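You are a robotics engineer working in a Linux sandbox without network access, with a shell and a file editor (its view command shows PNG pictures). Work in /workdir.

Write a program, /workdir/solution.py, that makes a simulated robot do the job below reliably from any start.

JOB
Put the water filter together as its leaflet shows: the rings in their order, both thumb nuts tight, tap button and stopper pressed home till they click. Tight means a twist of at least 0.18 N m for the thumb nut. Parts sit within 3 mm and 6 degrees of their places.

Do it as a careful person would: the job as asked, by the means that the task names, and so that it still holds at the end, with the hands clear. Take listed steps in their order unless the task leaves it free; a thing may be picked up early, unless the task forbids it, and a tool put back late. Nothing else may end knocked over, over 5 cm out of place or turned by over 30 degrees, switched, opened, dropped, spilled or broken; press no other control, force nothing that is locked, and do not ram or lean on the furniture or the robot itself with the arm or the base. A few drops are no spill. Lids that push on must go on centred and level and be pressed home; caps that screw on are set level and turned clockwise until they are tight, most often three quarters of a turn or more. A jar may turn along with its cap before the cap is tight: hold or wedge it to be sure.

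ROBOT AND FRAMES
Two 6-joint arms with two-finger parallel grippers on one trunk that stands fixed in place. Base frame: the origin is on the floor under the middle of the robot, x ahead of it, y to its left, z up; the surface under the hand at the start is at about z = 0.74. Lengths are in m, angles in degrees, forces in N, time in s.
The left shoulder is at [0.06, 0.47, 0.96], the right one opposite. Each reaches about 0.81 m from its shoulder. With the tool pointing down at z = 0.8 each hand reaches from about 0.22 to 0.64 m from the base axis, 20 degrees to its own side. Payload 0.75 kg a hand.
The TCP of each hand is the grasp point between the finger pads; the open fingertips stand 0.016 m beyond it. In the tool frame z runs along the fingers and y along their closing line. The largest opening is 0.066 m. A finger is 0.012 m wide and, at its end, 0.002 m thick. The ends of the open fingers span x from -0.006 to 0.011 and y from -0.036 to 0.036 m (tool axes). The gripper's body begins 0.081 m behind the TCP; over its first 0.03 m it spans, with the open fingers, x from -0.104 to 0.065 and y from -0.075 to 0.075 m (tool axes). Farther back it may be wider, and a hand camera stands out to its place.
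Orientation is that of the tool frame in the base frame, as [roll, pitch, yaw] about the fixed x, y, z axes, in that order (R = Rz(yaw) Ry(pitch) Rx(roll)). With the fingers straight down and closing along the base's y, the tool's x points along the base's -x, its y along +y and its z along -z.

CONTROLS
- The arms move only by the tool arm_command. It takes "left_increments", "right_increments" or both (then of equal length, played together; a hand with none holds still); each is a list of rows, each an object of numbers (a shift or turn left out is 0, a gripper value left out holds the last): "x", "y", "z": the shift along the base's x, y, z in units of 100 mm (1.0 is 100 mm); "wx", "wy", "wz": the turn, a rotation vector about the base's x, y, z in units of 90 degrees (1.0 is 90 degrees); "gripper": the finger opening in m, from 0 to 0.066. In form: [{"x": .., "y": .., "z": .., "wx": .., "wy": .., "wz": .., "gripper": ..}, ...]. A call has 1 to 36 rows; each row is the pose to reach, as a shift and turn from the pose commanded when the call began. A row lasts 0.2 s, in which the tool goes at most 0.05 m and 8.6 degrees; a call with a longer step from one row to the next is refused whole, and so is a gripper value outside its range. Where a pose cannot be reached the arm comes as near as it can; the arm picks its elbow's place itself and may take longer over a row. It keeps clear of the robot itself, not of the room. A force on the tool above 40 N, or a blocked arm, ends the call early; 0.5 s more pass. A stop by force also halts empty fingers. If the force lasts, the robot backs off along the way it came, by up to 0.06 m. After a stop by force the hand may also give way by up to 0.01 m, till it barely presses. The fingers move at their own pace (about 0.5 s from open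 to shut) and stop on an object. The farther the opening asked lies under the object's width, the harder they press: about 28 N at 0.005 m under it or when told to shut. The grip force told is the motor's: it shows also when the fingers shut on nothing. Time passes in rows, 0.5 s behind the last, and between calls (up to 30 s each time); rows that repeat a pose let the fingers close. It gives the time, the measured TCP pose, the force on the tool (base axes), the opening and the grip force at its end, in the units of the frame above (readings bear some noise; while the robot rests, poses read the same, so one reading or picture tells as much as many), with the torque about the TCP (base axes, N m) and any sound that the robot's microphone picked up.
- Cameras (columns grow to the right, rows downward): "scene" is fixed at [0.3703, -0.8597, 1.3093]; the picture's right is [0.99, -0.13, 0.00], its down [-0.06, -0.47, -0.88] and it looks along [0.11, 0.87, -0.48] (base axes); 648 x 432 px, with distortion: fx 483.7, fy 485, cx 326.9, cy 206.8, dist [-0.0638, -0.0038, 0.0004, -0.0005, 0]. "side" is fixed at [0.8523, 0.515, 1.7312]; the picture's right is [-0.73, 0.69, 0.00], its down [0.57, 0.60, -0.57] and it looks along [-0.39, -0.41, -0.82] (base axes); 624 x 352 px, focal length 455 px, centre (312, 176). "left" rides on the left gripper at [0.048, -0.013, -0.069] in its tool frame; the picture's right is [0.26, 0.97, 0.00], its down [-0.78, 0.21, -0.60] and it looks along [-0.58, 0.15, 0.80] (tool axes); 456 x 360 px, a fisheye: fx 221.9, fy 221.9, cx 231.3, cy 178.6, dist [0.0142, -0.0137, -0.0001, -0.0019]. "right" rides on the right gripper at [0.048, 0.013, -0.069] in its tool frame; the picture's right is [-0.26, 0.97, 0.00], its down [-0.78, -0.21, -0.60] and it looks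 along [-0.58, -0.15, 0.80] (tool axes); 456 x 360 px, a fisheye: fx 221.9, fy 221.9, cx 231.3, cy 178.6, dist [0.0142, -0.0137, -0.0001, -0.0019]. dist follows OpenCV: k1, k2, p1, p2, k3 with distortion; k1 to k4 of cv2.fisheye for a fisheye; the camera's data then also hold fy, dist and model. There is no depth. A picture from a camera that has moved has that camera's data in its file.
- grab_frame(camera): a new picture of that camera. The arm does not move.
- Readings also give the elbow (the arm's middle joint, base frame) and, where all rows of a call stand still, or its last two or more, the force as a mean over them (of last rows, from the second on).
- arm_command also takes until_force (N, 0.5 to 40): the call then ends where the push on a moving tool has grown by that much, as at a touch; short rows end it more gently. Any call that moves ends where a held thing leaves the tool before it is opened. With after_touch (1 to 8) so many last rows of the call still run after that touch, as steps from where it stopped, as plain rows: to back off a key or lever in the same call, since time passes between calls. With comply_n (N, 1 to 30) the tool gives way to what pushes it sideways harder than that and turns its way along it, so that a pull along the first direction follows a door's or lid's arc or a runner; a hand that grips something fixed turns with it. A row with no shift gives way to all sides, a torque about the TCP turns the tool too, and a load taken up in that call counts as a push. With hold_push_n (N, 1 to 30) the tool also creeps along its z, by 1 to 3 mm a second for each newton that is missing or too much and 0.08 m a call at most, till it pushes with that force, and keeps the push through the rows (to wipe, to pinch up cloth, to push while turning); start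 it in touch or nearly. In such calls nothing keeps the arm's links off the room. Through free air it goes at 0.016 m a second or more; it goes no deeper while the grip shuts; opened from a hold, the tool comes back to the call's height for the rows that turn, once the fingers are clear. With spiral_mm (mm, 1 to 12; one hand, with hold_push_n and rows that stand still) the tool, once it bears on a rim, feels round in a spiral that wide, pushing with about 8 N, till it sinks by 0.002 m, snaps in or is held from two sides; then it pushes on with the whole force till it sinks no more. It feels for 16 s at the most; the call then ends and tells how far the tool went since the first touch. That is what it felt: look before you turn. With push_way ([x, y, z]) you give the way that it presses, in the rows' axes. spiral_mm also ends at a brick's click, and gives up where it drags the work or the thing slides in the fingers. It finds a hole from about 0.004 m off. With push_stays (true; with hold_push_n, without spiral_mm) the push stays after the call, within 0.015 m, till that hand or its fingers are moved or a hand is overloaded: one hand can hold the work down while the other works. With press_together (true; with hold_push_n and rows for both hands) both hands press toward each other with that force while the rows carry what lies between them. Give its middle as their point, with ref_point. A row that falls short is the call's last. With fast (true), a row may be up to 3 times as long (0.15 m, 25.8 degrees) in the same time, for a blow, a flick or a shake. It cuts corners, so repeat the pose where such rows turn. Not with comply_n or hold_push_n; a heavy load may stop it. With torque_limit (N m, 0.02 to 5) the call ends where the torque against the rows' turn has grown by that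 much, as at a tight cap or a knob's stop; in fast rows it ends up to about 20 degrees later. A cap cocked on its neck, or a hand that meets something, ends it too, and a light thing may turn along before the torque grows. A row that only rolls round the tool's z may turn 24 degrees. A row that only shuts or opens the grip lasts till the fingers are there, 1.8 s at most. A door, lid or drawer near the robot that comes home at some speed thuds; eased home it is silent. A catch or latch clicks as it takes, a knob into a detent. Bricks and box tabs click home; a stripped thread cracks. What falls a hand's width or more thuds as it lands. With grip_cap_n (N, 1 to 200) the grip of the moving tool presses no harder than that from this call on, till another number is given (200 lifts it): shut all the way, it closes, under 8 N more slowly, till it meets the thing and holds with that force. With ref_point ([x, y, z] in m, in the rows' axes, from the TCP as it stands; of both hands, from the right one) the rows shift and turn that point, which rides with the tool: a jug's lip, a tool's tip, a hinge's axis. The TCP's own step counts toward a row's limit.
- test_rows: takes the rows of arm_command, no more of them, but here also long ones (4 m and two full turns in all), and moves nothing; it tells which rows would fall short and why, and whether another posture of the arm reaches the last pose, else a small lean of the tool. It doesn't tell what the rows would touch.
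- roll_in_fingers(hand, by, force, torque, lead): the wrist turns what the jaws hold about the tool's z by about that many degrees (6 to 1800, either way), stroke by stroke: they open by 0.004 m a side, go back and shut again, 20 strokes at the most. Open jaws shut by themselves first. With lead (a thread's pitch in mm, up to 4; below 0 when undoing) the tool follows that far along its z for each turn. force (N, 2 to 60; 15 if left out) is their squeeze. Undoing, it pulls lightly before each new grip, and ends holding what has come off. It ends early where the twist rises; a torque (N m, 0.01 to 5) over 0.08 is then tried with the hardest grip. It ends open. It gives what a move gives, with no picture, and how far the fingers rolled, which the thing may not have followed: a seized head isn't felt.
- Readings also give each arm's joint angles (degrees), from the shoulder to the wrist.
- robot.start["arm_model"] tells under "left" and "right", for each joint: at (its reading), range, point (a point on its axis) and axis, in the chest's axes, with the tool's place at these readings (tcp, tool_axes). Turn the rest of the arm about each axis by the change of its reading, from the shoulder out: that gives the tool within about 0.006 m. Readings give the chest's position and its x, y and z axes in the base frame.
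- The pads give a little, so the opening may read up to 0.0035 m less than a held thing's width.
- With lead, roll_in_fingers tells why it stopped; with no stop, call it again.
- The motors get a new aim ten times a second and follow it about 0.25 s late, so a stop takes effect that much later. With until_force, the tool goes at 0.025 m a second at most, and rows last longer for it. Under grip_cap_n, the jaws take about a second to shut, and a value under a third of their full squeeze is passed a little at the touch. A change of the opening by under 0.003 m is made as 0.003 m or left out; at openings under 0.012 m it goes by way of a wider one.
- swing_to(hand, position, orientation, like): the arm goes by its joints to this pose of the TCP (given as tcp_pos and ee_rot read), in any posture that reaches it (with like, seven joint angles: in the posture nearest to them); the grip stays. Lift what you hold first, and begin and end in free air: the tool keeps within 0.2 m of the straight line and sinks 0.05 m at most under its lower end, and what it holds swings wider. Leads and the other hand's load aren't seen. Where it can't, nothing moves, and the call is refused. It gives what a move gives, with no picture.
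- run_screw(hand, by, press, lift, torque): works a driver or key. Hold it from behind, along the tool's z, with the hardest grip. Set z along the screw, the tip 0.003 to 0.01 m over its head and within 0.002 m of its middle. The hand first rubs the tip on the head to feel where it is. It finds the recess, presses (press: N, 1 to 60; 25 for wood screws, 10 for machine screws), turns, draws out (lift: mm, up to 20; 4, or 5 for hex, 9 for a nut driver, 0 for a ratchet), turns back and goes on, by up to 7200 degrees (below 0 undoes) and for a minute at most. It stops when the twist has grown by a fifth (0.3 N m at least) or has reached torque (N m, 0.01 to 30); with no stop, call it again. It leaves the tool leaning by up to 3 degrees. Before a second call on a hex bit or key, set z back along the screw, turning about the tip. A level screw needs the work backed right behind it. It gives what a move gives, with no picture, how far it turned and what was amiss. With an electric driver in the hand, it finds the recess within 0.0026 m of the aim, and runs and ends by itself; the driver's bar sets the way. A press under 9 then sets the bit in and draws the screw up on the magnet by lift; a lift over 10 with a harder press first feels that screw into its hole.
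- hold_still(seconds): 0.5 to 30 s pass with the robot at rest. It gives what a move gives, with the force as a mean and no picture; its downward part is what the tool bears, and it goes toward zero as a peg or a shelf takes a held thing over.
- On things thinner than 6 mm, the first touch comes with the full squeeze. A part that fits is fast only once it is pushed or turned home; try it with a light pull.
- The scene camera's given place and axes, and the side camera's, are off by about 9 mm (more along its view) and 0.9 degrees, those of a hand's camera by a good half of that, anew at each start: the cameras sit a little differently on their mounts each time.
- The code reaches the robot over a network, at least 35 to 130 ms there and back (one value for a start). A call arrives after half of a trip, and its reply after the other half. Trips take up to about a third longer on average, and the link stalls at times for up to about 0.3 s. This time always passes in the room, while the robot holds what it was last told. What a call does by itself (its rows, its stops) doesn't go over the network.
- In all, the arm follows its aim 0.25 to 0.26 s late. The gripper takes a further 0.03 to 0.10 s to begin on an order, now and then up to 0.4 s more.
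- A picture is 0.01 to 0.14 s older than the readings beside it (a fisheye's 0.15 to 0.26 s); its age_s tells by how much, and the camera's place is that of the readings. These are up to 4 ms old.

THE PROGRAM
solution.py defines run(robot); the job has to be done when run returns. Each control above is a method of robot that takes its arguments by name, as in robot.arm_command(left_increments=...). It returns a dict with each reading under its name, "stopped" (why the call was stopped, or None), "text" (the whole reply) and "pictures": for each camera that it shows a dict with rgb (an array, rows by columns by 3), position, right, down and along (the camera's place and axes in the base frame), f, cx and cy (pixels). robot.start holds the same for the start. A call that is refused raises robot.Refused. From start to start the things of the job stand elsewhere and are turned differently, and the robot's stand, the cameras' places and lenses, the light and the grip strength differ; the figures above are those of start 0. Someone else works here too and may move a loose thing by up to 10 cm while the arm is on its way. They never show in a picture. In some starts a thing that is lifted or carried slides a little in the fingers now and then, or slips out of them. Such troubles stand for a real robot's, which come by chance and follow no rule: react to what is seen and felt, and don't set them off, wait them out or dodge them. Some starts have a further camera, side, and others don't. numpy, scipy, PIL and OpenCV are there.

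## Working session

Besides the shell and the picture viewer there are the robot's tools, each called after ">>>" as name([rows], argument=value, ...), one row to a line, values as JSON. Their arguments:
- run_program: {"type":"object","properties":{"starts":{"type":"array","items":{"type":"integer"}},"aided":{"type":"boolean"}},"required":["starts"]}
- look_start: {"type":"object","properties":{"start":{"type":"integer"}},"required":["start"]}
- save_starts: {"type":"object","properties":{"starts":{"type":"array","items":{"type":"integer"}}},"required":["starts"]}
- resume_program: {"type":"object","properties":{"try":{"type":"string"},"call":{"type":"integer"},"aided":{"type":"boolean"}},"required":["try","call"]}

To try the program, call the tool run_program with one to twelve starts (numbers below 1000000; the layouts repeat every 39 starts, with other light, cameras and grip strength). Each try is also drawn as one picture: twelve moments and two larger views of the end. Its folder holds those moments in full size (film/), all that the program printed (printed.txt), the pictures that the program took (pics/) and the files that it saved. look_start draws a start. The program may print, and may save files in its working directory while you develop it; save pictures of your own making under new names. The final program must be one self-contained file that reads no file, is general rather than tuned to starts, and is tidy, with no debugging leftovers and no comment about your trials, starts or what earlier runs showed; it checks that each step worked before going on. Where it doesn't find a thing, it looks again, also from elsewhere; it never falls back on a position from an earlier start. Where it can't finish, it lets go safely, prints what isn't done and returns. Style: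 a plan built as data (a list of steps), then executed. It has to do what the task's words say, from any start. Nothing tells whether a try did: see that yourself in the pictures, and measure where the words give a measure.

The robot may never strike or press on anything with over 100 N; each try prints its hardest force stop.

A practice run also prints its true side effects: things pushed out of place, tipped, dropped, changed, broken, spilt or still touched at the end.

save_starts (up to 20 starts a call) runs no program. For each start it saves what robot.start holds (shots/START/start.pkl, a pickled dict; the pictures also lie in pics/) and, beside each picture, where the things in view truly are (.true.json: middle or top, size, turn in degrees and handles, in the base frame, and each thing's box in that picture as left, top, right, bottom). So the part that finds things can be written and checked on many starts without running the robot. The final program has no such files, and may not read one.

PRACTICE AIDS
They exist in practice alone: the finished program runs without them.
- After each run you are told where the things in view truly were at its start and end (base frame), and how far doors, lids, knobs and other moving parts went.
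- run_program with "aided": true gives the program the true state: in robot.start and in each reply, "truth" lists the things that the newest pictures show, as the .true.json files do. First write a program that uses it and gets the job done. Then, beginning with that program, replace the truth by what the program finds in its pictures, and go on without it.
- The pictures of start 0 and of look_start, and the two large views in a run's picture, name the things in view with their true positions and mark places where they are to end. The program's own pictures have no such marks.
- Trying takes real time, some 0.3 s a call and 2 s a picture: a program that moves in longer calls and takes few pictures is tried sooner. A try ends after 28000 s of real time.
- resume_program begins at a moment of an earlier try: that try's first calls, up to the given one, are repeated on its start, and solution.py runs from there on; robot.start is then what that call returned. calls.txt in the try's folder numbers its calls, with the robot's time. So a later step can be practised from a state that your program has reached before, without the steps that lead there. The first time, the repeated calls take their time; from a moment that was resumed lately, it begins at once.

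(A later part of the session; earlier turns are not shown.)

```bash
cd /workdir; cat src/g_room.py src/h_grasps.py
```

```text
# ---------------------------------------------------------------- keeping clear

BOARD_SIZE = np.array([0.165, 0.44])
PLATFORM_FRONT, PLATFORM_TOP = 0.17, 0.833
BACK_OF_TABLE, LEAFLET_TOP = 0.58, 0.98


def finger_balls():
    """Points on one finger (y outward from its pad), each with the room it should keep."""
    balls = []
    for z in (16, 9, 1, -8, -18, -30, -42, -56, -70):
        back = 16 - z
        xs = np.linspace(-1.9 - 0.36 * min(back, 73), 29 if z < -45 else 7.8 + 0.205 * back, 2 + (back > 10) + (back > 40))
        balls += [(x, y, z, 0.05 * back) for x in xs for y in (0.1 * back, min(1.9 + 0.43 * back, 27))]
    return 1e-3 * np.array(balls)


FINGER_BALLS = finger_balls()
HAND_BALLS = 1e-3 * np.array(
    [(x, y, z, 4) for x in (-20, 20) for y in (-73, -45, 45, 73) for z in (-80, -98)]
    + [(0, y, -92, 16) for y in (-58, -30, 0, 30, 58)]
    + [(x, y, z, size) for y in (-9, 9) for x, z, size in ((51, -79, 14), (32, -92, 13), (-92, -119, 24))]
    + [(-55, 0, -122, 18), (0, 0, -120, 31), (0, 0, -160, 37), (0, 0, -200, 40)])


def gripper_balls(opening):
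    finger = FINGER_BALLS + [0, opening / 2, 0, 0]
    return np.vstack([finger, finger * [1, -1, 1, 1], HAND_BALLS])


def arm_balls(calibration, postures, opening, load=None):
    """Centres [posture, ball, axis] and radii of balls that cover the forearm, the gripper and what it holds."""
    frames = calibration.frames(postures)
    balls = gripper_balls(opening)
    if load is not None:
        rim = carry(load.pose, load.kind.rims[::6, :3])
        balls = np.vstack([balls, np.column_stack([rim, np.full(len(rim), 0.002)])])
    forearm = np.outer([0, 0.06, 0.12, 0.18, 0.24], UP)
    return (np.concatenate([carry(frames[-1], balls[:, :3]), carry(frames[2], forearm)], axis=1),
            np.r_[balls[:, 3], 0.05, 0.04, 0.035, 0.035, 0.04])


def box_distance(excess):
    """Distance from a box, given how far points lie beyond it along each axis."""
    return norm(excess.clip(0), axis=-1) + excess.max(-1).clip(max=0)


class Room:
    """What stands around: the table, the board, the parts and the robot."""

    def __init__(self, arms):
        self.arms, self.things = arms, []
        self.board = self.backdrop = None

    def beyond_board(self, points):
        """How far points lie outside the board, along each of its axes."""
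        return abs(carry(inverse(self.board), points)) - np.r_[BOARD_SIZE, (BOARD - TABLE) / 2]

    def ground_distance(self, points):
        if self.board is None:
            return points[..., 2] - BOARD - BASE.top
        return np.minimum(points[..., 2] - TABLE, box_distance(self.beyond_board(points)))

    def lacks(self, kind):
        return kind.count - sum(thing.kind is kind for thing in self.things)

    def around(self, thing=None):
        """The other things that stand in the room."""
        return [other for other in self.things if other is not thing and not other.holder]

    def gap_at(self, place):
        """How far a place on the table lies outside the nearest thing's circle."""
        return min([norm(thing.place[:2] - place[:2]) - thing.kind.radius for thing in self.around()], default=1.0)

    def misfit(self, thing):
        """By how much more than the fit's doubt a thing would float over what bears it, or be sunk in that."""
        points = carry(thing.pose, thing.kind.rims[:, :3])
        gaps = [other.kind.distance(carry(inverse(other.pose), points)) for other in self.around(thing)
                if norm(other.place - thing.place) < other.kind.extent + thing.kind.extent]
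        return max(abs(np.min([self.ground_distance(points), *gaps])) - 0.002, 0.0)

    def clearance(self, arm, postures, opening, load=None, things=None):
        """For each posture the least room that the arm and its load keep, at most 0.03."""
        room = np.full(len(postures), -1.0)
        allowed = np.flatnonzero(comfort(postures) > 0)
        for first in range(0, len(allowed), 500):
            index = allowed[first:first + 500]
            points, radii = arm_balls(arm.calibration, postures[index], opening, load)
            gaps = np.minimum(self.ground_distance(points), self.fixture_distance(arm, points)) - radii
            for thing in self.around() if things is None else things:
                near = norm(points - thing.place, axis=-1) < thing.kind.extent + radii + 0.03
                distance = thing.kind.distance(carry(inverse(thing.pose), points[near]))
                gaps[near] = np.minimum(gaps[near], distance - np.broadcast_to(radii, near.shape)[near])
            room[index] = gaps.min(1).clip(max=0.03)
        return room

    def fixture_distance(self, arm, points):
        """Distance from the robot's platform, the arm's own foot and whatever stands behind the board."""
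        shoulder = arm.calibration.shoulder[:3, 3]
        distance = np.minimum(box_distance(points[..., ::2] - [PLATFORM_FRONT, PLATFORM_TOP]), box_distance(np.stack(
            [norm(points[..., :2] - shoulder[:2], axis=-1) - 0.075, points[..., 2] - shoulder[2] - 0.04], -1))) - 0.008
        far = points[..., 0] > BACK_OF_TABLE - 0.06
        if self.backdrop is not None and far.any():
            sideways = self.backdrop.query(points[far][:, :2], distance_upper_bound=0.08)[0].clip(max=1)
            distance[far] = np.minimum(distance[far], np.hypot(sideways, (points[far][:, 2] - LEAFLET_TOP).clip(0)))
        return distance

    def route(self, arm, goal, opening):
        """Postures on a clear way to the goal: straight for the joints, or raised from the shoulder on the way."""
        ends = self.clearance(arm, np.array([arm.angles, goal]), opening, arm.held)
        wanted = min(0.02, ends.min() - 0.001)
        best, most = None, -1.0
        for up, down in sorted(np.ndindex(6, 6), key=sum):
            lift = np.radians([0, -1, 0, 0, 0, 0]) * np.array([0, 5, 10, 16, 24, 34])[:, None]
            corners = [arm.angles] + [arm.angles + lift[up]] * bool(up) + [goal + lift[down]] * bool(down) + [goal]
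            path = joint_path(corners, 0.012, 4)
            room = self.clearance(arm, path, opening, arm.held)
            from_ends = np.minimum(np.arange(len(path)) + 1, np.arange(len(path))[::-1])
            spare = (room - np.minimum(0.02, wanted + 0.002 * from_ends)).min()
            if spare > most:
                best, most = corners, spare
            if spare >= 0:
                break
        if most < -0.012:
            raise Trouble(f"no clear way for the {arm.name} arm")
        return joint_path(best)


# ---------------------------------------------------------------- choosing grasps

PINCH = np.array([0.003, 0.0, 0.011])
FINGERS_DOWN = np.diag([-1.0, 1.0, -1.0])
SPINS = np.array([spun(angle) for angle in np.radians(np.arange(0, 360, 12))])
HEADINGS = np.radians(np.arange(0, 360, 45))
HEADROOM = 0.045


def grasp_pose(kind, lean, rise=0.0, side=0, askew=0.0, spin=0.0):
    """The tool in a part's frame, leaning from its axis by so many degrees and closing across it, squarely or askew."""
    R = turn(rad(spin) * UP) @ turn([rad(askew), 0, 0]) @ turn([0, -rad(lean), 0]) @ FINGERS_DOWN
    height = kind.grip_height + rise * min(max(2 * math.cos(rad(lean)), -1), 1)
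    return pose([0, side * kind.grip_radius, height] - R @ PINCH, R)


def square_grasps(kind):
    """The proper ways to hold a kind of part, and what each costs."""
    choices = [(lean, rise, side) for lean in range(-174, 180, 6) for rise in (0, 0.002, 0.004)
               for side in ((-1, 1) if kind.grip_radius else (0,))]
    lean, rise, _ = np.array(choices).T
    return np.array([grasp_pose(kind, *choice) for choice in choices]), np.sin(np.radians(lean)) ** 2 + 150 * rise + 0.3 * (lean < 0)


def gap_for(kind, narrow=False):
    return min(kind.width + (0.009 if narrow else 0.016), WIDE_OPEN)


def way_back(tools):
    """The steepest way out from between open fingers."""
    across = tools[..., :3, 1]
    way = UP - across * across[..., 2:]
    return way / norm(way, axis=-1, keepdims=True)


def strain(postures):
    """A cost for postures near the joints' ends or with the wrist far turned."""
    return 3 * np.exp(-comfort(postures).clip(0) / rad(8)) + 0.15 * np.nan_to_num(postures[:, 3] ** 2 + postures[:, 5] ** 2)


@dataclass
class Stop:
    """A pose where a part lies or is to go, what stands around, and how far above it the way has to be clear."""
    pose: np.ndarray
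    things: list
    headroom: float = HEADROOM
    final: bool = False


@dataclass
class Move:
    """Which arm picks a part up, with which pose of the tool, how awkward that is, and where it takes the part."""
    arm: Arm
    tool: np.ndarray
    cost: float
    stop: Stop


def rate_tools(room, arm, tools, kind, stop, spare=0.0005):
    """A cost for each pose of the tool at a stop, infinite if it or the way up from it is out of reach or blocked."""
    cost = np.where(tools[:, 2, 2] < -0.3, 0.0, np.inf)
    least = np.full(len(tools), 0.01)
    things = [*stop.things, Thing(kind, stop.pose)]
    ways = np.tile(UP, (len(tools), 1)) if stop.final else way_back(tools)
    for height in (0, stop.headroom, 0.4 * stop.headroom):
        index = np.flatnonzero(np.isfinite(cost))
        postures = arm.calibration.angles(shifted(tools[index], height * ways[index]))
        least[index] = np.minimum(least[index], room.clearance(arm, postures, gap_for(kind, stop.final), things=things))
        cost[index] = np.where(least[index] > spare, np.maximum(cost[index], strain(postures)), np.inf)
    return cost + 3 * np.exp(-least.clip(spare) / 0.002)


def rate_grasps(room, grasps, kind, stop):
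    """For each arm and grasp, the best pose of the tool round the part's axis at a stop, and its cost."""
    tools = (stop.pose @ SPINS)[None] @ grasps[:, None]
    costs = np.array([rate_tools(room, arm, tools.reshape(-1, 4, 4), kind, stop).reshape(tools.shape[:2]) for arm in room.arms])
    return tools[np.arange(len(grasps)), costs.argmin(2)], costs.min(2)


def awkward_grasps(room, kind, stop):
    """Grasps for a part in a tight spot, found by trying many and varying the best, and what each costs."""
    dice = np.random.default_rng(0)
    low, high = np.array([[-200, 0, 0, -90, -20], [200, 0.007, 0, 90, 380]])
    choices = dice.uniform(low, high, (12000, 5))
    for scatter in ([6, 0.002, 0, 10, 10], [3, 0.001, 0, 5, 5], [2, 0.0005, 0, 3, 3], [0] * 5):
        grasps = np.array([grasp_pose(kind, *choice) for choice in choices])
        costs = 1 + 200 * choices[:, 1] + 3 * np.sin(np.radians(2 * choices[:, 3])) ** 2
        best = np.argsort(costs + np.min([rate_tools(room, arm, stop.pose @ grasps, kind, stop, -0.05) for arm in room.arms], axis=0))[:20]
        choices = np.vstack([choices[best], dice.normal(np.repeat(choices[best], 40, axis=0), scatter).clip(low, high)])
    return grasps[best], costs[best]


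def ways_to_grip(room, kind, stop):
    """The grasps that take a part at a stop, square ones if there are good ones, with the tool's poses and the costs."""
    grasps, grasp_costs = square_grasps(kind)
    tools, costs = rate_grasps(room, grasps, kind, stop)
    if costs.min() > 3 and kind.radius < 0.03:
        grasps, grasp_costs = map(np.concatenate, zip((grasps, grasp_costs), awkward_grasps(room, kind, stop)))
        tools, costs = rate_grasps(room, grasps, kind, stop)
    return grasps, tools, costs + grasp_costs


def within_reach(room, kind, stop):
    return np.isfinite(rate_grasps(room, square_grasps(kind)[0], kind, stop)[1]).sum() > 3


def free_places(room, kind, things, count=5):
    """Places on the board, far apart, with room for a part and for the fingers round it."""
    places = carry(room.board, [[x, y, 0] for x in np.linspace(-0.125, 0.125, 11) for y in np.linspace(-0.4, 0.4, 33)])
    gaps = np.min([norm(other.place[:2] - places[:, :2], axis=1) - other.kind.radius - 0.04 * (other.kind is BASE)
                   for other in things], axis=0) - kind.radius
    merit = np.where(gaps > 0.008, gaps.clip(max=0.045) - 0.1 * abs(places[:, 0] - 0.39) - 0.04 * abs(abs(places[:, 1]) - 0.18), -1)
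    chosen = []
    while len(chosen) < count and merit.max() > -1:
        chosen.append(places[merit.argmax()])
        merit[norm(places - chosen[-1], axis=1) < 0.11] = -1
    return chosen


def plan_move(room, thing, goal):
    """The first move that takes a part towards its goal: right there, or to a place to regrasp it. None if there is none."""
    kind, others = thing.kind, room.around(thing)
    grasps, grasp_costs = square_grasps(kind)
    stops = [Stop(thing.pose, others), goal]
    tools, costs = zip(*(rate_grasps(room, grasps, kind, stop) for stop in stops))
    sideways = [slanted(90, heading) for heading in HEADINGS if kind.radius < 0.03]
    for axes, enough in (([], 10), ([UP], 19), (sideways, np.inf)) if np.isfinite(costs[0]).any() else ():
        stops += [Stop(lying(kind, place, axis, BOARD), others) for axis in axes for place in free_places(room, kind, others)]
        costs = [*costs, *(rate_grasps(room, grasps, kind, stop)[1] for stop in stops[len(costs):])]
        moves = np.array(costs)[:, None] + np.array(costs) + grasp_costs
        to_go, towards = dijkstra(np.nan_to_num(moves.min((2, 3)) + 3, posinf=0), indices=1, return_predecessors=True)
        if to_go[0] < enough:
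            arm, grasp = divmod(moves[0, towards[0]].argmin(), len(grasps))
            return Move(room.arms[arm], tools[0][arm, grasp], costs[0][arm, grasp], stops[towards[0]])
    return None


def plan_fetch(room, thing, places, others):
    """A move that takes a part to one of the places, gripped askew if need be. None if there is none."""
    kind, tilt = thing.kind, tilt_of(thing.pose)
    axes = [UP] if tilt < 60 else [-UP] if tilt > 150 else [slanted(90, heading) for heading in HEADINGS]
    grasps, tools, costs = ways_to_grip(room, kind, Stop(thing.pose, room.around(thing)))
    few = np.argsort(costs.min(0))[:20]
    best, least = None, np.inf
    for rank, place in enumerate(places):
        for stop in (Stop(lying(kind, place, axis, BOARD), others) for axis in axes):
            totals = costs[:, few] + rate_grasps(room, grasps[few], kind, stop)[1] + 0.5 * rank
            if totals.min() < least:
                arm, grasp = divmod(totals.argmin(), len(few))
                best, least = Move(room.arms[arm], tools[arm, few[grasp]], costs[arm, few[grasp]], stop), totals.min()
    return best


def find_blocker(room, thing):
    """The thing that keeps the hand from a part most; of equal ones the smallest."""
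    others = room.around(thing)
    near = sorted(others, key=lambda other: other.kind.distance(carry(inverse(other.pose), thing.place)))[:3]
    costs = [ways_to_grip(room, thing.kind, Stop(thing.pose, [other for other in others if other is not blocker]))[2].min()
             + 5 * blocker.kind.extent for blocker in near]
    return near[np.argmin(costs)]


def plan_stroke(room, nut):
    """The arm and the tool's poses for the longest clockwise turn that can be given to a nut, leaning little if it can be."""
    best, most = None, 0.0
    upright = nut.pose @ np.array([spun(-angle) for angle in np.radians(np.arange(0, 720, 4))])
    for arm in room.arms:
        for lean in range(-60, 66, 6):
            tools = upright @ grasp_pose(NUT, lean, 0.001)
            postures = arm.calibration.angles(tools)
            clear = (room.clearance(arm, postures[:90], gap_for(NUT, True), things=room.around(nut)) > 0.002)
            fine = np.tile(clear, 2) & (comfort(postures) > rad(3))
            fine[1:] &= np.nan_to_num(abs(np.diff(postures, axis=0)).max(1), nan=9) < rad(12)
            first, end = max(np.flatnonzero(np.diff(np.r_[0, fine, 0])).reshape(-1, 2), key=np.ptp, default=(0, 0))
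            merit = min(end - first, 60) / (1 + abs(lean) / 60 + 0.1 * (lean < 0))
            if merit > most:
                middle = (first + end) // 2
                best, most = (arm, tools[max(first, middle - 30):min(end, middle + 30)]), merit
    if best is None or len(best[1]) < 10:
        raise Trouble("there is no room to turn the thumb nut")
    return best


# ---------------------------------------------------------------- choosing viewpoints

VIEW_POSES = np.array([pose(rotation=turn_onto(UP, slanted(lean, heading)) @ FINGERS_DOWN) @ spin for spin in SPINS[::3]
                       for lean in (0, 18, 36, 52) for heading in np.radians(np.arange(0, 360, 30 if lean else 360))])


def viewpoint(room, arm, point, distance, views=()):
    """The cost and the posture of the best look at a point, from about so far before the fingers and from a new side."""
    farther = np.repeat([1.0, 1.6, 2.6], len(VIEW_POSES))
    tools = np.tile(VIEW_POSES, (3, 1, 1))
    tools[:, :3, 3] = point - 0.012 * tools[:, :3, 0] - distance * farther[:, None] * tools[:, :3, 2]
    postures = arm.calibration.angles(tools)
    clear = room.clearance(arm, postures, WIDE_OPEN) > 0.014
    if not clear.any():
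        return np.inf, None
    postures, eyes = postures[clear], (tools[clear] @ arm.calibration.mount())[:, :3, 3]
    ways = (eyes - point) / norm(eyes - point, axis=1, keepdims=True)
    cost = (strain(postures) + 0.2 * abs(postures - arm.angles).max(1) + 3 * np.log(farther[clear])
            + ((np.arccos(ways[:, 2]) - rad(35)) / rad(25)) ** 2)
    for thing in room.around():
        for corner in carry(inverse(thing.pose), point + CORNERS):
            if 0.003 < thing.kind.distance(corner) < 0.25 and norm(thing.place - point) > 0.01:
                cost += 2 * (thing.kind.depth(corner, carry(inverse(thing.pose), eyes)) > 0)
    for view in views:
        cost += 5 * np.exp(-(np.arccos((ways @ unit(view.camera()[:3, 3] - point)).clip(-1, 1)) / rad(40)) ** 2)
    return cost.min(), postures[cost.argmin()]
```

```bash
cd /workdir; cat src/j_plan.py src/k_looking.py
```

```text
# ---------------------------------------------------------------- the plan


@dataclass(frozen=True)
class Step:
    """What to do with a part, and where its middle then lies on its support (mm).

    A part that is fitted slides so many mm from the first touch; one that is pressed may get so many newtons."""
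    action: str
    kind: Kind
    place: tuple
    entry: float = 0.0
    force: float = 0.0
    support: Kind = BASE

    @property
    def slot(self):
        return self.kind, self.place[1]

    def __str__(self):
        return f"{self.action} a {self.kind.name}" if self.kind.count > 1 else f"{self.action} the {self.kind.name}"


def on_both_rods(action, kind, height, entry=0.0):
    return [Step(action, kind, (0, y, height), entry) for y in (39, -39)]


PLAN = [
    Step("fit", BUTTON, (116.1, 0, 71.5), 12.5),
    Step("press", BUTTON, (116.1, 0, 70), force=16),
    *on_both_rods("fit", SEAT, 137.4, 86),
    *on_both_rods("fit", MINERAL, 151, 77),
    *on_both_rods("fit", CARBON, 169, 59),
    *on_both_rods("fit", SAND, 187, 41),
    *on_both_rods("fit", CANDLE, 173, 77),
    *on_both_rods("fit", NUT, 219, 8),
    *on_both_rods("tighten", NUT, 212),
    Step("fit", TANK, (0, 0, 185.4), 87),
    Step("fit", LID, (0, 0, 61.6), 9, support=TANK),
    Step("fit", STOPPER, (0, 0, 21), 10, support=LID),
    Step("press", STOPPER, (0, 0, 19), force=40, support=LID),
]


# ---------------------------------------------------------------- looking around

REST = np.radians([5, -28, 112, 0, 95, 5])
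TOUR = np.radians([[25, -21, 116, -11, 84, 126], [22, -17, 114, -24, 102, -4], [14, 9, 85, -24, 81, -122],
                   [-6, 36, 47, -29, 92, -122], [-28, 21, 72, -27, 68, -79], [-68, 25, 60, 20, 77, -129],
                   [-56, 13, 74, -2, 97, -47], [-48, -3, 102, 14, 104, 25], [-68, 0, 98, 35, 91, 83],
                   [-36, 37, 43, 37, 100, 92], [-33, -25, 123, 34, 68, 74], [4, 20, 68, 8, 100, 25]])
MIRROR = {"left": np.ones(6), "right": np.array([-1, 1, 1, -1, 1, -1])}


class Looker:
    """Moves the arms through free air, one at a time, and keeps what is known of the room up to date."""

    def __init__(self, robot):
        self.arms = [Arm(robot, name) for name in HANDS]
        self.room = Room(self.arms)
        self.built, self.last_seen = {}, []

    @property
    def base(self):
        return self.built[BASE, 0]

    def loose(self, kind=None):
        return [thing for thing in self.room.around() if thing not in self.built.values() and kind in (None, thing.kind)]

    def parked(self, arm):
        return abs(arm.angles - REST * MIRROR[arm.name]).max() < rad(5)

    def park(self, arm):
        if not self.parked(arm):
            arm.follow(self.room.route(arm, REST * MIRROR[arm.name], arm.opening))

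    def travel(self, arm, posture, opening=None):
        self.park(self.arms[arm is self.arms[0]])
        arm.follow(self.room.route(arm, posture, max(arm.opening, opening or 0)), opening)

    def rise(self, arm, least=0.02, way=UP):
        """Draws the hand straight back, at least so far and till it is in the clear."""
        heights = np.arange(0.005, 0.16, 0.005)
        postures = arm.calibration.angles(shifted(np.tile(arm.tool, (len(heights), 1, 1)), heights[:, None] * way))
        clear = (self.room.clearance(arm, postures, arm.opening, arm.held) > 0.012) & (heights >= least)
        count = min(np.append(clear, True).argmax() + 1, np.append(comfort(postures) < -rad(6), True).argmax())
        if count:
            arm.follow(postures[:count][::-2][::-1])

    def tour(self):
        """Views of the whole table, from both hands."""
        views = []
        for arm in self.arms:
            postures = TOUR * MIRROR[arm.name]
            for posture in postures[self.room.clearance(arm, postures, WIDE_OPEN) > 0.015] if self.room.things else postures:
                self.travel(arm, posture, WIDE_OPEN)
                views.append(arm.look())
        return views

    def look_at(self, point, distance, count=2, arms=None):
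        """Views of a point from different sides."""
        views = []
        for _ in range(count):
            choices = [(*viewpoint(self.room, arm, point, distance, views), arm) for arm in arms or self.arms if not arm.held]
            _, posture, arm = min(choices, key=lambda choice: choice[0])
            if posture is not None:
                self.travel(arm, posture, WIDE_OPEN)
                views.append(arm.look())
        return views

    def survey(self):
        """Calibrates the arms and finds the things."""
        views, calibrations = self.tour(), [arm.calibration for arm in self.arms]
        for arm in calibrations:
            own = [view for view in views if view.calibration is arm]
            mount = mount_from_fingers([view.picture for view in own], arm.read_mount, own[-1].opening)
            arm.expected[12:] = arm.errors[12:] = difference(arm.read_mount, mount)
        doubtful = take_stock(self.room, views)
        self.built[BASE, 0] = self.room.things[0]
        for arm in self.arms:
            views += self.look_at(carry(self.base.pose, [0.03, 0, 0.15]), 0.1, 3, [arm])
        adjust(views, self.room.things, (4, 3, 2, 2), cameras=True, calibrations=calibrations)
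        if agreement(views, self.base, self.room.things) < 0.3:
            raise Trouble("the filter's base was not found")
        self.settle_doubts(doubtful)
        self.search(KINDS, views)

    def forget(self, thing):
        if thing in self.room.things:
            self.room.things.remove(thing)
            self.last_seen.append(thing.place)

    def inspect(self, thing):
        """Looks at a part from near by. Gives it as it truly lies, or None if it is not there."""
        views = self.look_at(thing.place + thing.kind.top * UP, 0.035 + thing.kind.radius)
        self.room.things = [other for other in self.room.things if other is not thing]
        if thing.kind.colour:
            kinds = [kind for kind in KINDS if kind.colour == thing.kind.colour and self.room.lacks(kind)]
            score, found = recognise(self.room, views, kinds, thing.place, guess=thing)
        else:
            found = replace(thing, spread=LOOSE)
            score = refit(views, found, self.room.things) + 0.15
        if score < 0.5:
            self.last_seen.append(thing.place)
            return None
        self.room.things.append(found)
        return found

    def settle_doubts(self, guesses):
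        for guess in guesses:
            if self.room.lacks(guess.kind) and self.room.gap_at(guess.place) > 0.004 and not self.inspect(guess):
                self.last_seen.pop()

    def search(self, kinds, views=()):
        """Looks for lacking things of these kinds: round where they were last, where the view was poor, and all over."""
        views, places, self.last_seen = list(views), self.last_seen, []
        for look in ("near", "hidden", "all", "hidden"):
            if not any(self.room.lacks(kind) for kind in kinds):
                break
            if look == "near":
                new = [view for place in places for view in self.look_at(np.r_[place[:2], PART_HEIGHT], 0.17, 3)]
            elif look == "all":
                views, new = [], self.tour()
            else:
                new = [view for place in (hidden_places(self.room, views)[:4] if views else ())
                       for view in self.look_at(np.r_[place, PART_HEIGHT], 0.14)]
            if new:
                adjust(new, [replace(thing, spread=FIXED) for thing in self.room.around()], (3, 2), cameras=True)
                views += new
                self.take_in(views)

    def take_in(self, views):
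        """Drops the things that the views show to be gone, and adds those that are new."""
        for thing in self.loose():
            near = [view for view in best_views(views, thing.place, self.room.around(thing), 3)
                    if norm(view.camera()[:3, 3] - thing.place) < 0.33]
            if len(near) > 1 and agreement(near, thing, self.room.things) < 0.15:
                self.forget(thing)
        find_large(self.room, views)
        self.settle_doubts(find_small(self.room, views))

    def track(self, support, views):
        """Fits the base, or a part on it, anew in views taken over it. What is built on the base moves along."""
        if support is not self.base:
            return refit(views, replace(support, spread=FIXED), self.room.around(support) + self.in_hand())
        seen = replace(support, spread=np.array([0.002, 0.002, 1e-4, 1e-4, 1e-4, 0.01]))
        score = refit(views, seen, self.room.around(support) + self.in_hand())
        if score > 0.3:
            self.shift_base(seen.pose)
        return score

    def in_hand(self):
        return [arm.held for arm in self.arms if arm.held]

    def shift_base(self, new):
        change = new @ inverse(self.base.pose)
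        for thing in self.built.values():
            thing.pose = change @ thing.pose

    def find_base_again(self):
        """Makes sure where the base stands, in case it has been moved."""
        if not self.built:
            return
        views = self.look_at(carry(self.base.pose, [0.03, 0, 0.15]), 0.14, 4)
        if self.track(self.base, views) < 0.4:
            views = self.tour()
            self.shift_base(find_base(views, Overhead(views)).pose)
            if self.track(self.base, views) < 0.3:
                raise Trouble("the filter's base is not where it was")
```

```bash
cd /workdir; cat src/l_handling.py; cat exp/log.py; cat dev.py
```

```text
# ---------------------------------------------------------------- handling the parts

FINGERTIP = np.array([0.0075, 0.0, 0.016])
TAP_HANDLE = Kind("tap", None, [(0, 11, -12, 11)], grip=(22, 2, 0))
FEELING_OFFSETS = 0.0016 * np.array([[0, 0, 0], [0, 0, 0], [1, 0, 0], [-1, 0, 0], [0, 1, 0], [0, -1, 0]])


def set_on(tool, held, goal):
    """The tool's pose, turned as little as can be, in which a held part lies as the goal does."""
    part = tool @ held.pose
    return pose(goal[:3, 3], turn_onto(part[:3, 2], goal[:3, 2]) @ part[:3, :3]) @ inverse(held.pose)


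def corrected(tool, arm, view):
    """Where to send the tool so that it truly gets to a pose, by the error that a view from near there has shown."""
    return arm.tool @ inverse(view.tool()) @ tool


class Assembler(Looker):
    """Carries out the steps of the plan."""

    def __init__(self, robot):
        super().__init__(robot)
        self.clicked, self.turned = set(), {}

    # ---- picking up and putting down

    def pick(self, thing, move):
        arm, kind, back = move.arm, thing.kind, way_back(move.tool)
        self.travel(arm, arm.calibration.angles(shifted(move.tool, HEADROOM * back)), gap_for(kind))
        views, seen = [arm.look()], replace(thing, spread=NEARLY)
        adjust(views, [seen], (8, 5, 3, 2, 2), self.room.around(thing))
        if agreement(views, seen, self.room.around(thing)) < 0.3 or norm(seen.place - thing.place) > 0.008:
            raise Trouble(f"the {kind.name} is no longer where it was")
        tool = shifted(move.tool, (seen.place - thing.place) * [1, 1, 0.5])
        arm.home_in(tool, PINCH, back, aside=0, tolerance=0.001, tries=2)
        arm.set_grip(0)
        if abs(arm.opening - kind.width + 0.001) > 0.3 * kind.width + 0.001:
            raise Trouble(f"the fingers missed the {kind.name}")
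        held = inverse(move.tool) @ thing.pose
        thing.pose = held @ spun(math.atan2(-held[1, 0], held[1, 1]))
        thing.holder, thing.spread, arm.held = arm.calibration, GRIPPED, thing
        self.rise(arm, HEADROOM, back)
        self.see_in_hand(arm, arm.look())

    def see_in_hand(self, arm, view):
        """Finds how the held part lies in the fingers."""
        thing, fits = arm.held, []
        for vector in [np.zeros(3), *np.outer([-0.25, 0.25], [0, 1, 0]), *np.outer([-0.07, 0.07], thing.pose[:3, 0])]:
            trial = replace(thing, pose=turned_about(thing.pose, PINCH, vector))
            adjust([view], [trial], (12, 8, 5, 3, 3))
            fits.append((agreement([view], trial) - 0.1 * norm(vector), trial.pose))
        score, thing.pose = max(fits, key=lambda fit: fit[0])
        if score < 0.3 or arm.opening < 0.5 * thing.kind.width:
            raise Trouble(f"the {thing.kind.name} does not lie well in the fingers")

    def hover(self, arm, stop):
        """Carries the held part over a stop. Gives the tool's pose at that stop."""
        tools = stop.pose @ SPINS @ inverse(arm.held.pose)
        costs = rate_tools(self.room, arm, tools, arm.held.kind, stop, spare=-0.002)
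        if not np.isfinite(costs).any():
            raise Trouble(f"the {arm.held.kind.name} cannot be put down as it lies in the fingers")
        self.travel(arm, arm.calibration.angles(shifted(tools[costs.argmin()], stop.headroom * UP)))
        return tools[costs.argmin()]

    def release(self, arm):
        thing = arm.held
        thing.pose, thing.holder, arm.held = arm.tool @ thing.pose, None, None
        return thing

    def let_go(self, arm, narrow=False):
        thing = self.release(arm)
        arm.relax()
        arm.set_grip(max(gap_for(thing.kind, narrow), arm.opening + 0.008))
        self.rise(arm, HEADROOM, UP if narrow else way_back(arm.tool))
        return thing

    def set_down(self, arm, stop):
        tool = self.hover(arm, stop)
        arm.go_straight(shifted(tool, 0.01 * UP), 0.008)
        arm.lower(tool[2, 3] - 0.008)
        return self.let_go(arm)

    # ---- making room

    def fetch(self, thing, keep_free=()):
        """Takes a part to a free place, first moving what keeps the hand from it."""
        for limit in (5.0, 5.5, np.inf):
            others = [*self.room.around(thing), *keep_free]
            places = free_places(self.room, thing.kind, others)
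            move = plan_fetch(self.room, thing, places, others)
            if move and move.cost < limit:
                break
            blocker = find_blocker(self.room, thing)
            if places and limit < np.inf and not keep_free and blocker in self.loose():
                self.fetch(self.inspected(blocker), [Thing(BASE, shifted(thing.pose, -0.02 * UP))])
            elif places and limit < np.inf and not keep_free and self.room_to_draw():
                self.draw_base()
        else:
            raise Trouble(f"the {thing.kind.name} is out of reach")
        self.pick(thing, move)
        return self.set_down(move.arm, move.stop)

    def inspected(self, thing):
        found = self.inspect(thing)
        if found is None:
            raise Trouble(f"the {thing.kind.name} is no longer where it was")
        return found

    def drawn_base(self):
        """The base as it would stand after a pull on its tap, towards the robot."""
        return Thing(BASE, shifted(self.base.pose, 0.05 * unit(self.base.pose[:3, 0] - [0.6, 0, 0])))

    def room_to_draw(self):
        return len(self.built) == 1 and self.room.beyond_board(self.drawn_base().place)[:2].max() < -0.07

    def draw_base(self):
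        """Draws the base nearer by its tap, after clearing the way."""
        ghost, tap = self.drawn_base(), pose([*TAP.tubes[0, 4:], 0.051])
        for thing in self.loose():
            gaps = norm(np.array([ghost.place, (ghost.pose @ tap)[:3, 3]])[:, :2] - thing.place[:2], axis=1) - thing.kind.radius
            if gaps[0] < BASE.radius + 0.012 or gaps[1] < 0.06 * (thing.kind.top > 0.02):
                self.fetch(self.inspected(thing), [ghost])
        grasps, grasp_costs = square_grasps(TAP_HANDLE)
        rated = [rate_grasps(self.room, grasps, TAP_HANDLE, Stop(base.pose @ tap, [base, *self.loose()], final=True)) for base in (self.base, ghost)]
        costs = rated[0][1] + rated[1][1] + grasp_costs
        if not np.isfinite(costs).any():
            raise Trouble("the tap is out of reach")
        best = np.unravel_index(costs.argmin(), costs.shape)
        arm, tool, shift = self.arms[best[0]], rated[0][0][best], ghost.place - self.base.place
        self.travel(arm, arm.calibration.angles(shifted(tool, HEADROOM * UP)), gap_for(TAP_HANDLE, True))
        if self.track(self.base, [arm.look()]) < 0.3:
            self.find_base_again()
            return
        arm.home_in(tool, PINCH, aside=0, tolerance=0.001, tries=2)
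        arm.set_grip(0)
        arm.go_straight(shifted(tool, shift), 0.004, push=5 * unit(shift), free=False)
        arm.relax()
        handle = carry(arm.tool, PINCH)
        heading = spun(math.atan2(*(handle - self.base.place)[1::-1]))
        self.shift_base(shifted(heading, np.r_[handle[:2] - carry(heading, tap[:3, 3])[:2], BOARD]))
        arm.set_grip(gap_for(TAP_HANDLE))
        self.rise(arm, HEADROOM)
        self.find_base_again()

    def prepare(self):
        """Brings the base within reach, and fetches the parts that the hand could not get at when their turn comes."""
        ghosts = self.finished_filter()
        while self.room_to_draw() and not all(
                within_reach(self.room, step.kind, self.goal(step, [self.base, *list(ghosts.values())[:index]], ghosts[step]))
                for index, step in enumerate(ghosts)):
            self.draw_base()
            ghosts = self.finished_filter()
        for kind in KINDS[1:]:
            for thing in self.loose(kind):
                earlier = [ghost for ghost in self.finished_filter().values() if KINDS.index(ghost.kind) < KINDS.index(kind)]
                if thing in self.room.things and not within_reach(self.room, kind, Stop(thing.pose, self.room.around(thing) + earlier)):
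                    self.fetch(self.inspected(thing))

    def finished_filter(self):
        """For each step that fits a part, that part as it will stand."""
        ghosts, supports = {}, {BASE: self.base}
        for step in PLAN:
            if step.action == "fit":
                ghosts[step] = supports[step.kind] = Thing(step.kind, supports[step.support].pose @ pose(1e-3 * np.array(step.place)))
        return ghosts

    # ---- the steps

    def goal(self, step, things, ghost=None):
        place = ghost.place if ghost else carry(self.built[step.support, 0].pose, 1e-3 * np.array(step.place))
        return Stop(pose(place), things, 1e-3 * step.entry + 0.025, True)

    def bring(self, step):
        """Gets a part for the step into a hand, in a grasp that serves at its place, unless it lies there already."""
        self.search([step.kind])
        if not self.loose(step.kind):
            raise Trouble(f"no {step.kind.name} was found")
        place = self.goal(step, []).pose[:3, 3]
        part = max(self.loose(step.kind), key=lambda thing: (norm(thing.place[:2] - place[:2]) < 0.03,
                                                             thing.place[1] * (place - self.base.place)[1]))
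        for _ in range(5):
            part = self.inspected(part)
            if part.kind is not step.kind:
                break
            if norm(part.place - place) < 0.0025:
                return part
            move = plan_move(self.room, part, self.goal(step, self.room.around(part)))
            if move is None:
                part = self.fetch(part)
                continue
            self.pick(part, move)
            if move.stop.final:
                return part
            self.set_down(move.arm, move.stop)
        raise Trouble(f"the {step.kind.name} could not be gripped as its place asks")

    def line_up(self, arm, step, offset):
        """Brings the held part just over its place, looking at both together. Gives the tool's pose with the part home."""
        part, tool, near = arm.held, None, False
        for _ in range(7):
            if tool is None:
                tool, near = self.hover(arm, self.goal(step, self.room.around())), False
            view = replace(arm.look(), slack=2)
            self.see_in_hand(arm, view)
            if self.track(self.built[step.support, 0], [view]) < 0.25 and step.kind is not LID:
                raise Trouble(f"the {step.support.name} is not where it was")
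            better = shifted(corrected(set_on(tool, part, self.goal(step, []).pose), arm, view), offset)
            change = difference(tool, better)
            if norm(change[:3]) > 0.012 or norm(change[3:]) > rad(6):
                self.rise(arm)
                tool = None
            elif near and norm((better - tool)[:2] @ part.pose[:, 3]) < 7e-4:
                return better
            else:
                tool, near = better, True
                arm.home_in(shifted(tool, (1e-3 * step.entry + 0.006) * UP), part.place)
        raise Trouble(f"the {step.kind.name} could not be lined up")

    def slide_on(self, arm, step):
        """Lowers the held part into its place and lets go. Where it catches, it is lifted and tried a little aside."""
        snaps = arm.snaps
        for offset in FEELING_OFFSETS:
            if arm.lower(self.line_up(arm, step, offset)[2, 3]) < 0.0035:
                if arm.snaps > snaps:
                    self.clicked.add(step.kind)
                return self.let_go(arm, narrow=True)
            arm.relax()
            self.rise(arm)
        raise Trouble(f"the {step.kind.name} does not go on")

    def fit(self, step):
        part, views = self.bring(step), []
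        for arm in self.arms:
            if arm.held:
                self.slide_on(arm, step)
                views.append(arm.look())
        self.check(step, part, views)
        self.built[step.slot] = part

    def check(self, step, part, views):
        """Makes sure that a part sits in its place, and notes how exactly."""
        support = self.built[step.support, 0]
        for again in (part.kind.radius > 0.05 or not views, True):
            part.pose, part.spread = self.goal(step, []).pose, NEARLY
            if again:
                views = views + self.look_at(part.place + part.kind.top * UP, 0.04 + part.kind.radius)
            adjust(views, [part, replace(support, spread=FIXED)], (6, 4, 3, 2, 2), self.room.around(support), cameras=True)
            miss = part.place - self.goal(step, []).pose[:3, 3]
            if agreement(views, part, self.room.things) > 0.35 and norm(miss) < 0.0028 and tilt_of(part.pose) < 5:
                part.pose = pose(part.place * [1, 1, 0] + (part.place - miss) * UP)
                return
        raise Trouble(f"the {part.kind.name} does not sit in its place")

    def press(self, step):
        """Presses a part home with the shut fingertips, harder and harder till it clicks."""
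        part = self.built[step.slot]
        if step.kind in self.clicked:
            return
        turns = [grasp_pose(step.kind, lean)[:3, :3] for lean in range(6, 66, 6)]
        touches = np.array([pose((part.kind.top + 0.008) * UP - R @ FINGERTIP, R) for R in turns])
        tools, costs = rate_grasps(self.room, touches, step.kind, Stop(part.pose, self.room.around(part), final=True))
        best = np.unravel_index((costs + 0.1 * np.arange(len(turns))).argmin(), costs.shape)
        if not np.isfinite(costs[best]):
            raise Trouble(f"the {step.kind.name} is out of reach")
        arm, seen = self.arms[best[0]], replace(part, spread=NEARLY)
        self.travel(arm, arm.calibration.angles(shifted(tools[best], 0.03 * UP)), WIDE_OPEN)
        views = [arm.look()]
        adjust(views, [seen], (8, 5, 3, 2, 2), self.room.around(part))
        if agreement(views, seen, self.room.around(part)) < 0.3:
            raise Trouble(f"the {step.kind.name} is not where it was")
        arm.set_grip(0)
        arm.home_in(shifted(tools[best], seen.place - part.place), FINGERTIP, tolerance=0.001)
        snaps = arm.snaps
        arm.lower(arm.tool[2, 3] - 0.016)
        touching = arm.angles[None]
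        for force in np.arange(4, step.force + 1, 4):
            if arm.snaps == snaps:
                arm.follow(touching, push=-force * UP, free=False)
        arm.relax()
        self.rise(arm, HEADROOM)
        if arm.snaps == snaps:
            raise Trouble(f"the {step.kind.name} did not click")
        self.clicked.add(step.kind)
        part.pose = shifted(part.pose, UP * (self.goal(step, []).pose[2, 3] - part.place[2]))

    def tighten(self, step):
        """Turns a nut clockwise, stroke by stroke, till the twist stops a stroke and then another at its very start."""
        nut, gap = self.built[step.slot], gap_for(NUT, True)
        nut.pose = planned = shifted(self.goal(step, []).pose, 0.004 * UP)
        arm, tools = plan_stroke(self.room, nut)
        self.travel(arm, arm.calibration.angles(shifted(tools[0], 0.035 * UP)), gap)
        view = replace(arm.look(), slack=2)
        if self.track(self.base, [view]) < 0.25:
            raise Trouble("the base is not where it was")
        tools = shifted(tools, (corrected(nut.pose, arm, view) - planned)[:3, 3])
        postures, stalls = arm.calibration.angles(tools), 0
        arm.home_in(tools[0], PINCH, aside=0, tolerance=0.001, tries=2)
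        while stalls < 2:
            turned = self.turned.get(step.slot, 0)
            arm.set_grip(0)
            if abs(arm.opening - NUT.width) > 0.007 or turned > 11 * 360:
                self.turned[step.slot] = min(turned, 5 * 360)
                raise Trouble("the thumb nut does not turn tight")
            try:
                late = turned > 4 * 360
                arm.follow(postures[1:] if late else postures[2::2], push=-12 * late * UP, free=False, torque_limit=0.25)
                reached, stalls = len(postures) - 1, 0
            except Stopped:
                reached = int(norm(postures - arm.angles, axis=1).argmin())
                stalls = stalls + 1 if reached < 10 else 1
            self.turned[step.slot] = turned + 4 * reached
            arm.relax()
            arm.set_grip(gap)
            arm.follow(postures[:reached + 1:2][::-1])
        self.rise(arm, HEADROOM)
        self.check(step, nut, [arm.look()])

    def recover(self):
        """Gets the hands clear after trouble, and puts down what they still hold."""
        for arm in self.arms:
            if arm.held or not self.parked(arm):
                arm.relax()
                if arm.held and arm.opening < 0.5 * arm.held.kind.width:
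                    self.forget(self.release(arm))
                if not arm.held:
                    arm.set_grip(arm.opening + 0.012)
                self.rise(arm, 0.04)
            if arm.held:
                self.put_aside(arm)

    def put_aside(self, arm):
        kind, others = arm.held.kind, self.room.around()
        for axis in (UP, (arm.tool @ arm.held.pose)[:3, 2], *(slanted(90, heading) for heading in HEADINGS), -UP):
            for place in free_places(self.room, kind, others):
                stop = Stop(lying(kind, place, axis, BOARD), others)
                if np.isfinite(rate_tools(self.room, arm, stop.pose @ SPINS @ inverse(arm.held.pose), kind, stop)).any():
                    return self.set_down(arm, stop)
        raise Trouble(f"there is no place to put the {kind.name} down")


# ---------------------------------------------------------------- the job

ATTEMPTS = 5


def insist(robot, worker, action, *arguments):
    """Does something, and after trouble recovers and tries again. Gives the last trouble, or None once it has worked."""
    trouble = None
    for _ in range(ATTEMPTS):
        try:
            if trouble:
                worker.recover()
                worker.find_base_again()
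            action(*arguments)
            return None
        except (Trouble, robot.Refused) as error:
            trouble = error
    return trouble


def run(robot):
    worker = Assembler(robot)
    to_do = list(PLAN)
    trouble = insist(robot, worker, worker.survey)
    if not trouble:
        insist(robot, worker, worker.prepare)
    while to_do and not trouble:
        trouble = insist(robot, worker, getattr(worker, to_do[0].action), to_do[0])
        if not trouble:
            to_do.pop(0)
    try:
        worker.recover()
        for arm in worker.arms:
            worker.park(arm)
    except (Trouble, robot.Refused) as error:
        print(f"The hands are not clear: {error}.")
    if to_do:
        print(f"Stopped, because {trouble}. Not done: {', '.join(map(str, to_do))}.")
    else:
        print("The filter is put together.")


# ======== development trace
import pickle, time, functools, traceback, sys
np.set_printoptions(suppress=True,linewidth=200)
def say(*a): open('out.txt','a').write('  '*DEPTH[0]+' '.join(str(np.round(x,2)) if isinstance(x,(np.ndarray,float)) else str(x) for x in a)+'\n')
DEPTH=[0]; SNAPS=[]; G={}
class Logged:
    def __init__(s,r): s.r=r; s.start=r.start; s.Refused=r.Refused; s.log=[('start',{},dict(r.start))]; s.time=0; s.truth=[]; G['robot']=s
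    def __getattr__(s,n):
        def f(**k):
            r=getattr(s.r,n)(**k); d=dict(r); d.pop('text',None)
            if d.get('pictures'): d['pictures']={c:{**p,'rgb':cv2.imencode('.png',np.asarray(p['rgb'],np.uint8))[1]} for c,p in d['pictures'].items()}
            s.log.append((n,k,d)); s.time=r.get('time',s.time)
            if n=='grab_frame': s.truth=r.get('truth') or []
            if r.get('heard') or r.get('stopped'): say('!!',len(s.log)-1,r.get('heard'),r.get('stopped'))
            return r
        return f
    def done(s): pickle.dump(s.log,open('log.pkl','wb')); pickle.dump(SNAPS,open('snaps.pkl','wb'))
def brief(x):
    if isinstance(x,Thing): return f"{x.kind.name}{(x.place*1e3).round(1).tolist()}t{tilt_of(x.pose):.0f}"
    if isinstance(x,Arm): return x.name
    if isinstance(x,Move): return f"{x.arm.name} lean{180-tilt_of(x.tool):.0f} c{x.cost:.1f} ->{'FINAL' if x.stop.final else (x.stop.pose[:3,3].round(2).tolist(),round(tilt_of(x.stop.pose)))}"
    if isinstance(x,Step): return f"{x} {x.place[1]}"
    if isinstance(x,(float,np.floating)): return f"{x:.4g}"
    if isinstance(x,tuple): return ' '.join(map(brief,x))
    if isinstance(x,Kind): return x.name
    return ''
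def snap(name,args):
    w=G.get('w')
    if w: SNAPS.append(dict(name=name,call=len(G['robot'].log),args=[brief(a) for a in args],errors=[a.calibration.errors.copy() for a in w.arms],board=w.room.board,backdrop=None,
        things=[(t.kind.name,t.pose.copy(),[a.calibration for a in w.arms].index(t.holder) if t.holder else None,t in w.built.values()) for t in w.room.things],
        thing=[(a.kind.name,a.pose.copy()) for a in args if isinstance(a,Thing)]))
def traced(f,name,head=True,after=None):
    @functools.wraps(f)
    def g(*a,**k):
        snap(name,a); t=time.process_time()
        if head: say(f"{name} [{len(G['robot'].log)} {G['robot'].time:.0f}s]",' '.join(filter(None,map(brief,a))))
        DEPTH[0]+=head
        try: r=f(*a,**k)
        except Exception as e:
            if not getattr(e,'told',0): say('XX',name,type(e).__name__,e); e.told=1
            raise
        finally: DEPTH[0]-=head
        if not head or after: say(f"={name}",brief(r),after(r,*a) if after else '',f'cpu{time.process_time()-t:.0f}' if time.process_time()-t>3 else '')
        return r
    return g
def true_near(name,p):
    c=[o for o in G['robot'].truth if o['name']==name and 'centre' in o]
    o=min(c,key=lambda o:norm(np.array(o['centre'])-p),default=None)
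    return f"true{((np.array(o['centre'])-p)*1e3).round(1).tolist()}t{o['tilt']}" if o else ''
for n in ('survey','search','draw_base','fetch','prepare','fit','press','tighten','recover','pick','set_down','find_base_again','line_up'): setattr(Assembler,n,traced(getattr(Assembler,n),n))
Assembler.inspect=traced(Assembler.inspect,'inspect',False,lambda r,w,t:('from '+brief(t)+' '+true_near(t.kind.name,(r or t).place)))
Assembler.check=traced(Assembler.check,'check',False,lambda r,w,s,p,v:f"{len(v)} miss{((p.place-w.goal(s,[]).pose[:3,3])*1e3).round(1)} a{G['a']:.2f} "+true_near(p.kind.name,p.place))
Assembler.see_in_hand=traced(Assembler.see_in_hand,'see_in_hand',False,lambda r,w,a,v:f"{(a.held.place*1e3).round(1)} ax{np.degrees(np.arcsin(a.held.axis[:2])).round(1)} a{agreement([v],a.held):.2f} op{a.opening*1e3:.1f}")
Assembler.track=traced(Assembler.track,'track',False,lambda r,w,s,v:f"{(w.base.place[:2]*1e3).round(1)} {deg(math.atan2(w.base.pose[1,0],w.base.pose[0,0])):.1f} cam{(v[0].error*np.r_[[1e3]*3,[57.3]*3]).round(1)}")
Arm.lower=traced(Arm.lower,'lower',False)
plan_move=traced(plan_move,'plan_move',False); plan_fetch=traced(plan_fetch,'plan_fetch',False); find_blocker=traced(find_blocker,'find_blocker',False)
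plan_stroke=traced(plan_stroke,'plan_stroke',False,lambda r,*a:f"{len(r[1])*4}deg lean{180-tilt_of(r[1][0]):.0f}")
_rec=recognise
def recognise(*a,**k):
    r=_rec(*a,**k)
    if k.get('guess'): say('rec',brief(r))
    return r
_agr=agreement
def agreement(*a,**k): G['a']=_agr(*a,**k); return G['a']
_run=run; _init=Assembler.__init__
def _i(s,r): _init(s,r); G['w']=s
Assembler.__init__=_i
def run(robot):
    robot=Logged(robot)
    try: _run(robot)
    except Exception: say(traceback.format_exc()); print('CRASH')
    finally: say('turned',list(G['w'].turned.values()),'cpu',time.process_time()); robot.done()
import sys,glob
for _f in sorted(glob.glob('/workdir/src/*.py')): exec(compile(open(_f).read(),_f,'exec'))
from lib_dev import *
np.set_printoptions(precision=2,suppress=True,linewidth=200)
def eul(e): return Rotation.from_euler('xyz',e,degrees=True).as_matrix()
def dots(a,uvs,k=2,col=(0,255,0),r=12):
    for u in uvs: cv2.circle(a,tuple(np.rint(((u+.5)*k-.5)*16).astype(int)),r,col,-1,cv2.LINE_AA,4)
    return a
from scipy.optimize import least_squares
KIND={k.name:k for k in KINDS}; KIND['filter base']=BASE
def true_thing(o):
    k=KIND[o['name']]; c=np.array(o['centre'])
    if k is BASE:
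        y=rad(o['yaw']); return Thing(k,pose([c[0]-0.0195*math.sin(y),c[1]+0.0195*math.cos(y),BOARD],turn([0,0,y-math.pi/2])),np.array([1e-3,1e-3,1e-5,1e-5,1e-5,0.01]))
    if o['tilt']==0:
        z=min((TABLE,BOARD),key=lambda z:abs(z-o['foot_top_z'][0])); c[2]=z-k.bottom if abs(z-o['foot_top_z'][0])<0.002 else c[2]
        return Thing(k,pose(c),np.array([3e-4,3e-4,1e-4,1e-4,1e-4,1e-4]))
def log_views(run,cals=None):
    log=pickle.load(open(run+'/log.pkl','rb')); st=log[0][2]; out=[]; last=st
    cals=cals or {h:Calibration([0.06,0.47 if h=='left' else -0.47,0.96],inverse(pose(st[h+'_tcp_pos'],eul(st[h+'_ee_rot'])))@Picture(st['pictures'][h]).read_pose) for h in HANDS}
    for i,(name,k,r) in enumerate(log):
        if 'left_tcp_pos' in r: last=r
        if name=='grab_frame' and k['camera'] in HANDS:
            h=k['camera']; v=View(Picture(r['pictures'][h]),cals[h],cals[h].read_angles(pose(last[h+'_tcp_pos'],eul(last[h+'_ee_rot']))),last[h+'_opening']); v.i=i; v.h=h; v.truth=r.get('truth'); out.append(v)
    return out,cals,log
def overlay(v,things,k=2,others=(),gam=1):
    a=up((255*(v.picture.rgb/255.)**gam).astype(np.uint8),k)
    for t in things:
        e=expected_edges(v,t,list(things)+list(others))
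        if e: dots(a,e.pixels[e.outline],k,r=10+2*k); dots(a,e.pixels[~e.outline],k,(255,0,255),r=10+2*k)
    return a
import time
def survey_views(run):
    V,cals,log=log_views(run)
    for h,c in cals.items():
        vs=[v for v in V if v.h==h]; M=mount_from_fingers([v.picture for v in vs],c.read_mount,vs[0].opening)
        c.expected[12:]=c.errors[12:]=difference(c.read_mount,M)
    return V,cals,log
def ortho(V,z,f,cell=0.002):
    xs=np.arange(0.78,0.16,-cell); ys=np.arange(0.68,-0.68,-cell); G=np.stack([*np.meshgrid(xs,ys,indexing='ij'),np.full((len(xs),len(ys)),z)],-1); S=0;W=1e-6
    for v in V:
        C=v.camera(); P=carry(inverse(C),G.reshape(-1,3)); d=norm(P,axis=1); ok=d<0.6; ok[ok]=v.sees(P[ok],[],C); w=(ok*((C[2,3]-z)/d**2)**2).reshape(G.shape[:2])[...,None]
        S=S+w*v.picture.sample(v.picture.project(P).reshape(*G.shape[:2],2),f(v.picture)).reshape(*G.shape[:2],-1); W=W+w
    return S/W
def cached(s,run='030'):
    V,cals,log=survey_views(glob.glob(f'runs/{run}_start{s}')[0]); calibrate_roughly(V); return V,cals,log
def heat(m,top): a=(m[::-1,::-1]/top*255).clip(0,255).astype(np.uint8); return np.dstack([a]*3)
def err(t,T):
    c=[np.array(o['centre']) for o in T if o['name']==t.kind.name]
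    return min(((t.place-x)*1e3 for x in c),key=norm) if c else np.zeros(3)
def judge(room,V,T):
    tr=lambda t,G=np.eye(4): min([o for o in T if o['name']==t.kind.name],key=lambda o:norm(carry(G,t.place)-o['centre']),default=None)
    P=[(t.place,tr(t)['centre']) for t in room.things if tr(t) and tr(t)['tilt']==0 and norm(err(t,T))<20 and t.kind is not TANK]; A,B=np.array(P)[:,0],np.array(P)[:,1]
    R=Rotation.align_vectors(B-B.mean(0),A-A.mean(0))[0].as_matrix(); G=pose(B.mean(0)-R@A.mean(0),R); out=[]; worst=0
    for t in room.things:
        o=tr(t,G); a=agreement(best_views(V,t.place,[x for x in room.things if x is not t],6),t,room.things)
        if t.kind is BASE:
            b=[true_thing(o) for o in T if o['name']=='filter base'][0]; d=difference(b.pose,G@t.pose)*np.r_[[1e3]*3,[57.3]*3]; out.insert(0,f'base {d[[0,1,2,5]].round(1)}'+' BAD'*int(abs(d[5])>1.5))
        elif o is None: out.append(f'btn{t.place.round(2)} {tilt_of(t.pose):.0f} a{a:.2f}')
        else:
            e=norm(carry(G,t.place)-o['centre'])*1e3; ti=tilt_of(t.pose); dt=min(abs(ti-o['tilt']),abs(180-ti-o['tilt']) if t.kind.two_faced else 999); worst=max(worst,e)
            if e>2.5 or dt>5 or a<0.55: out.append(f"{t.kind.name[:6]} e{e:.1f} tilt {ti:.0f}/{o['tilt']} a{a:.2f}")
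    out+=[f'LACKS {k.name}' for k in KINDS if room.lacks(k)]
    return f'G{np.degrees(turn_vector(R)).round(1)}{((B-A).mean(0)*1e3).round(1)} worst {worst:.1f} | '+' | '.join(out)
```

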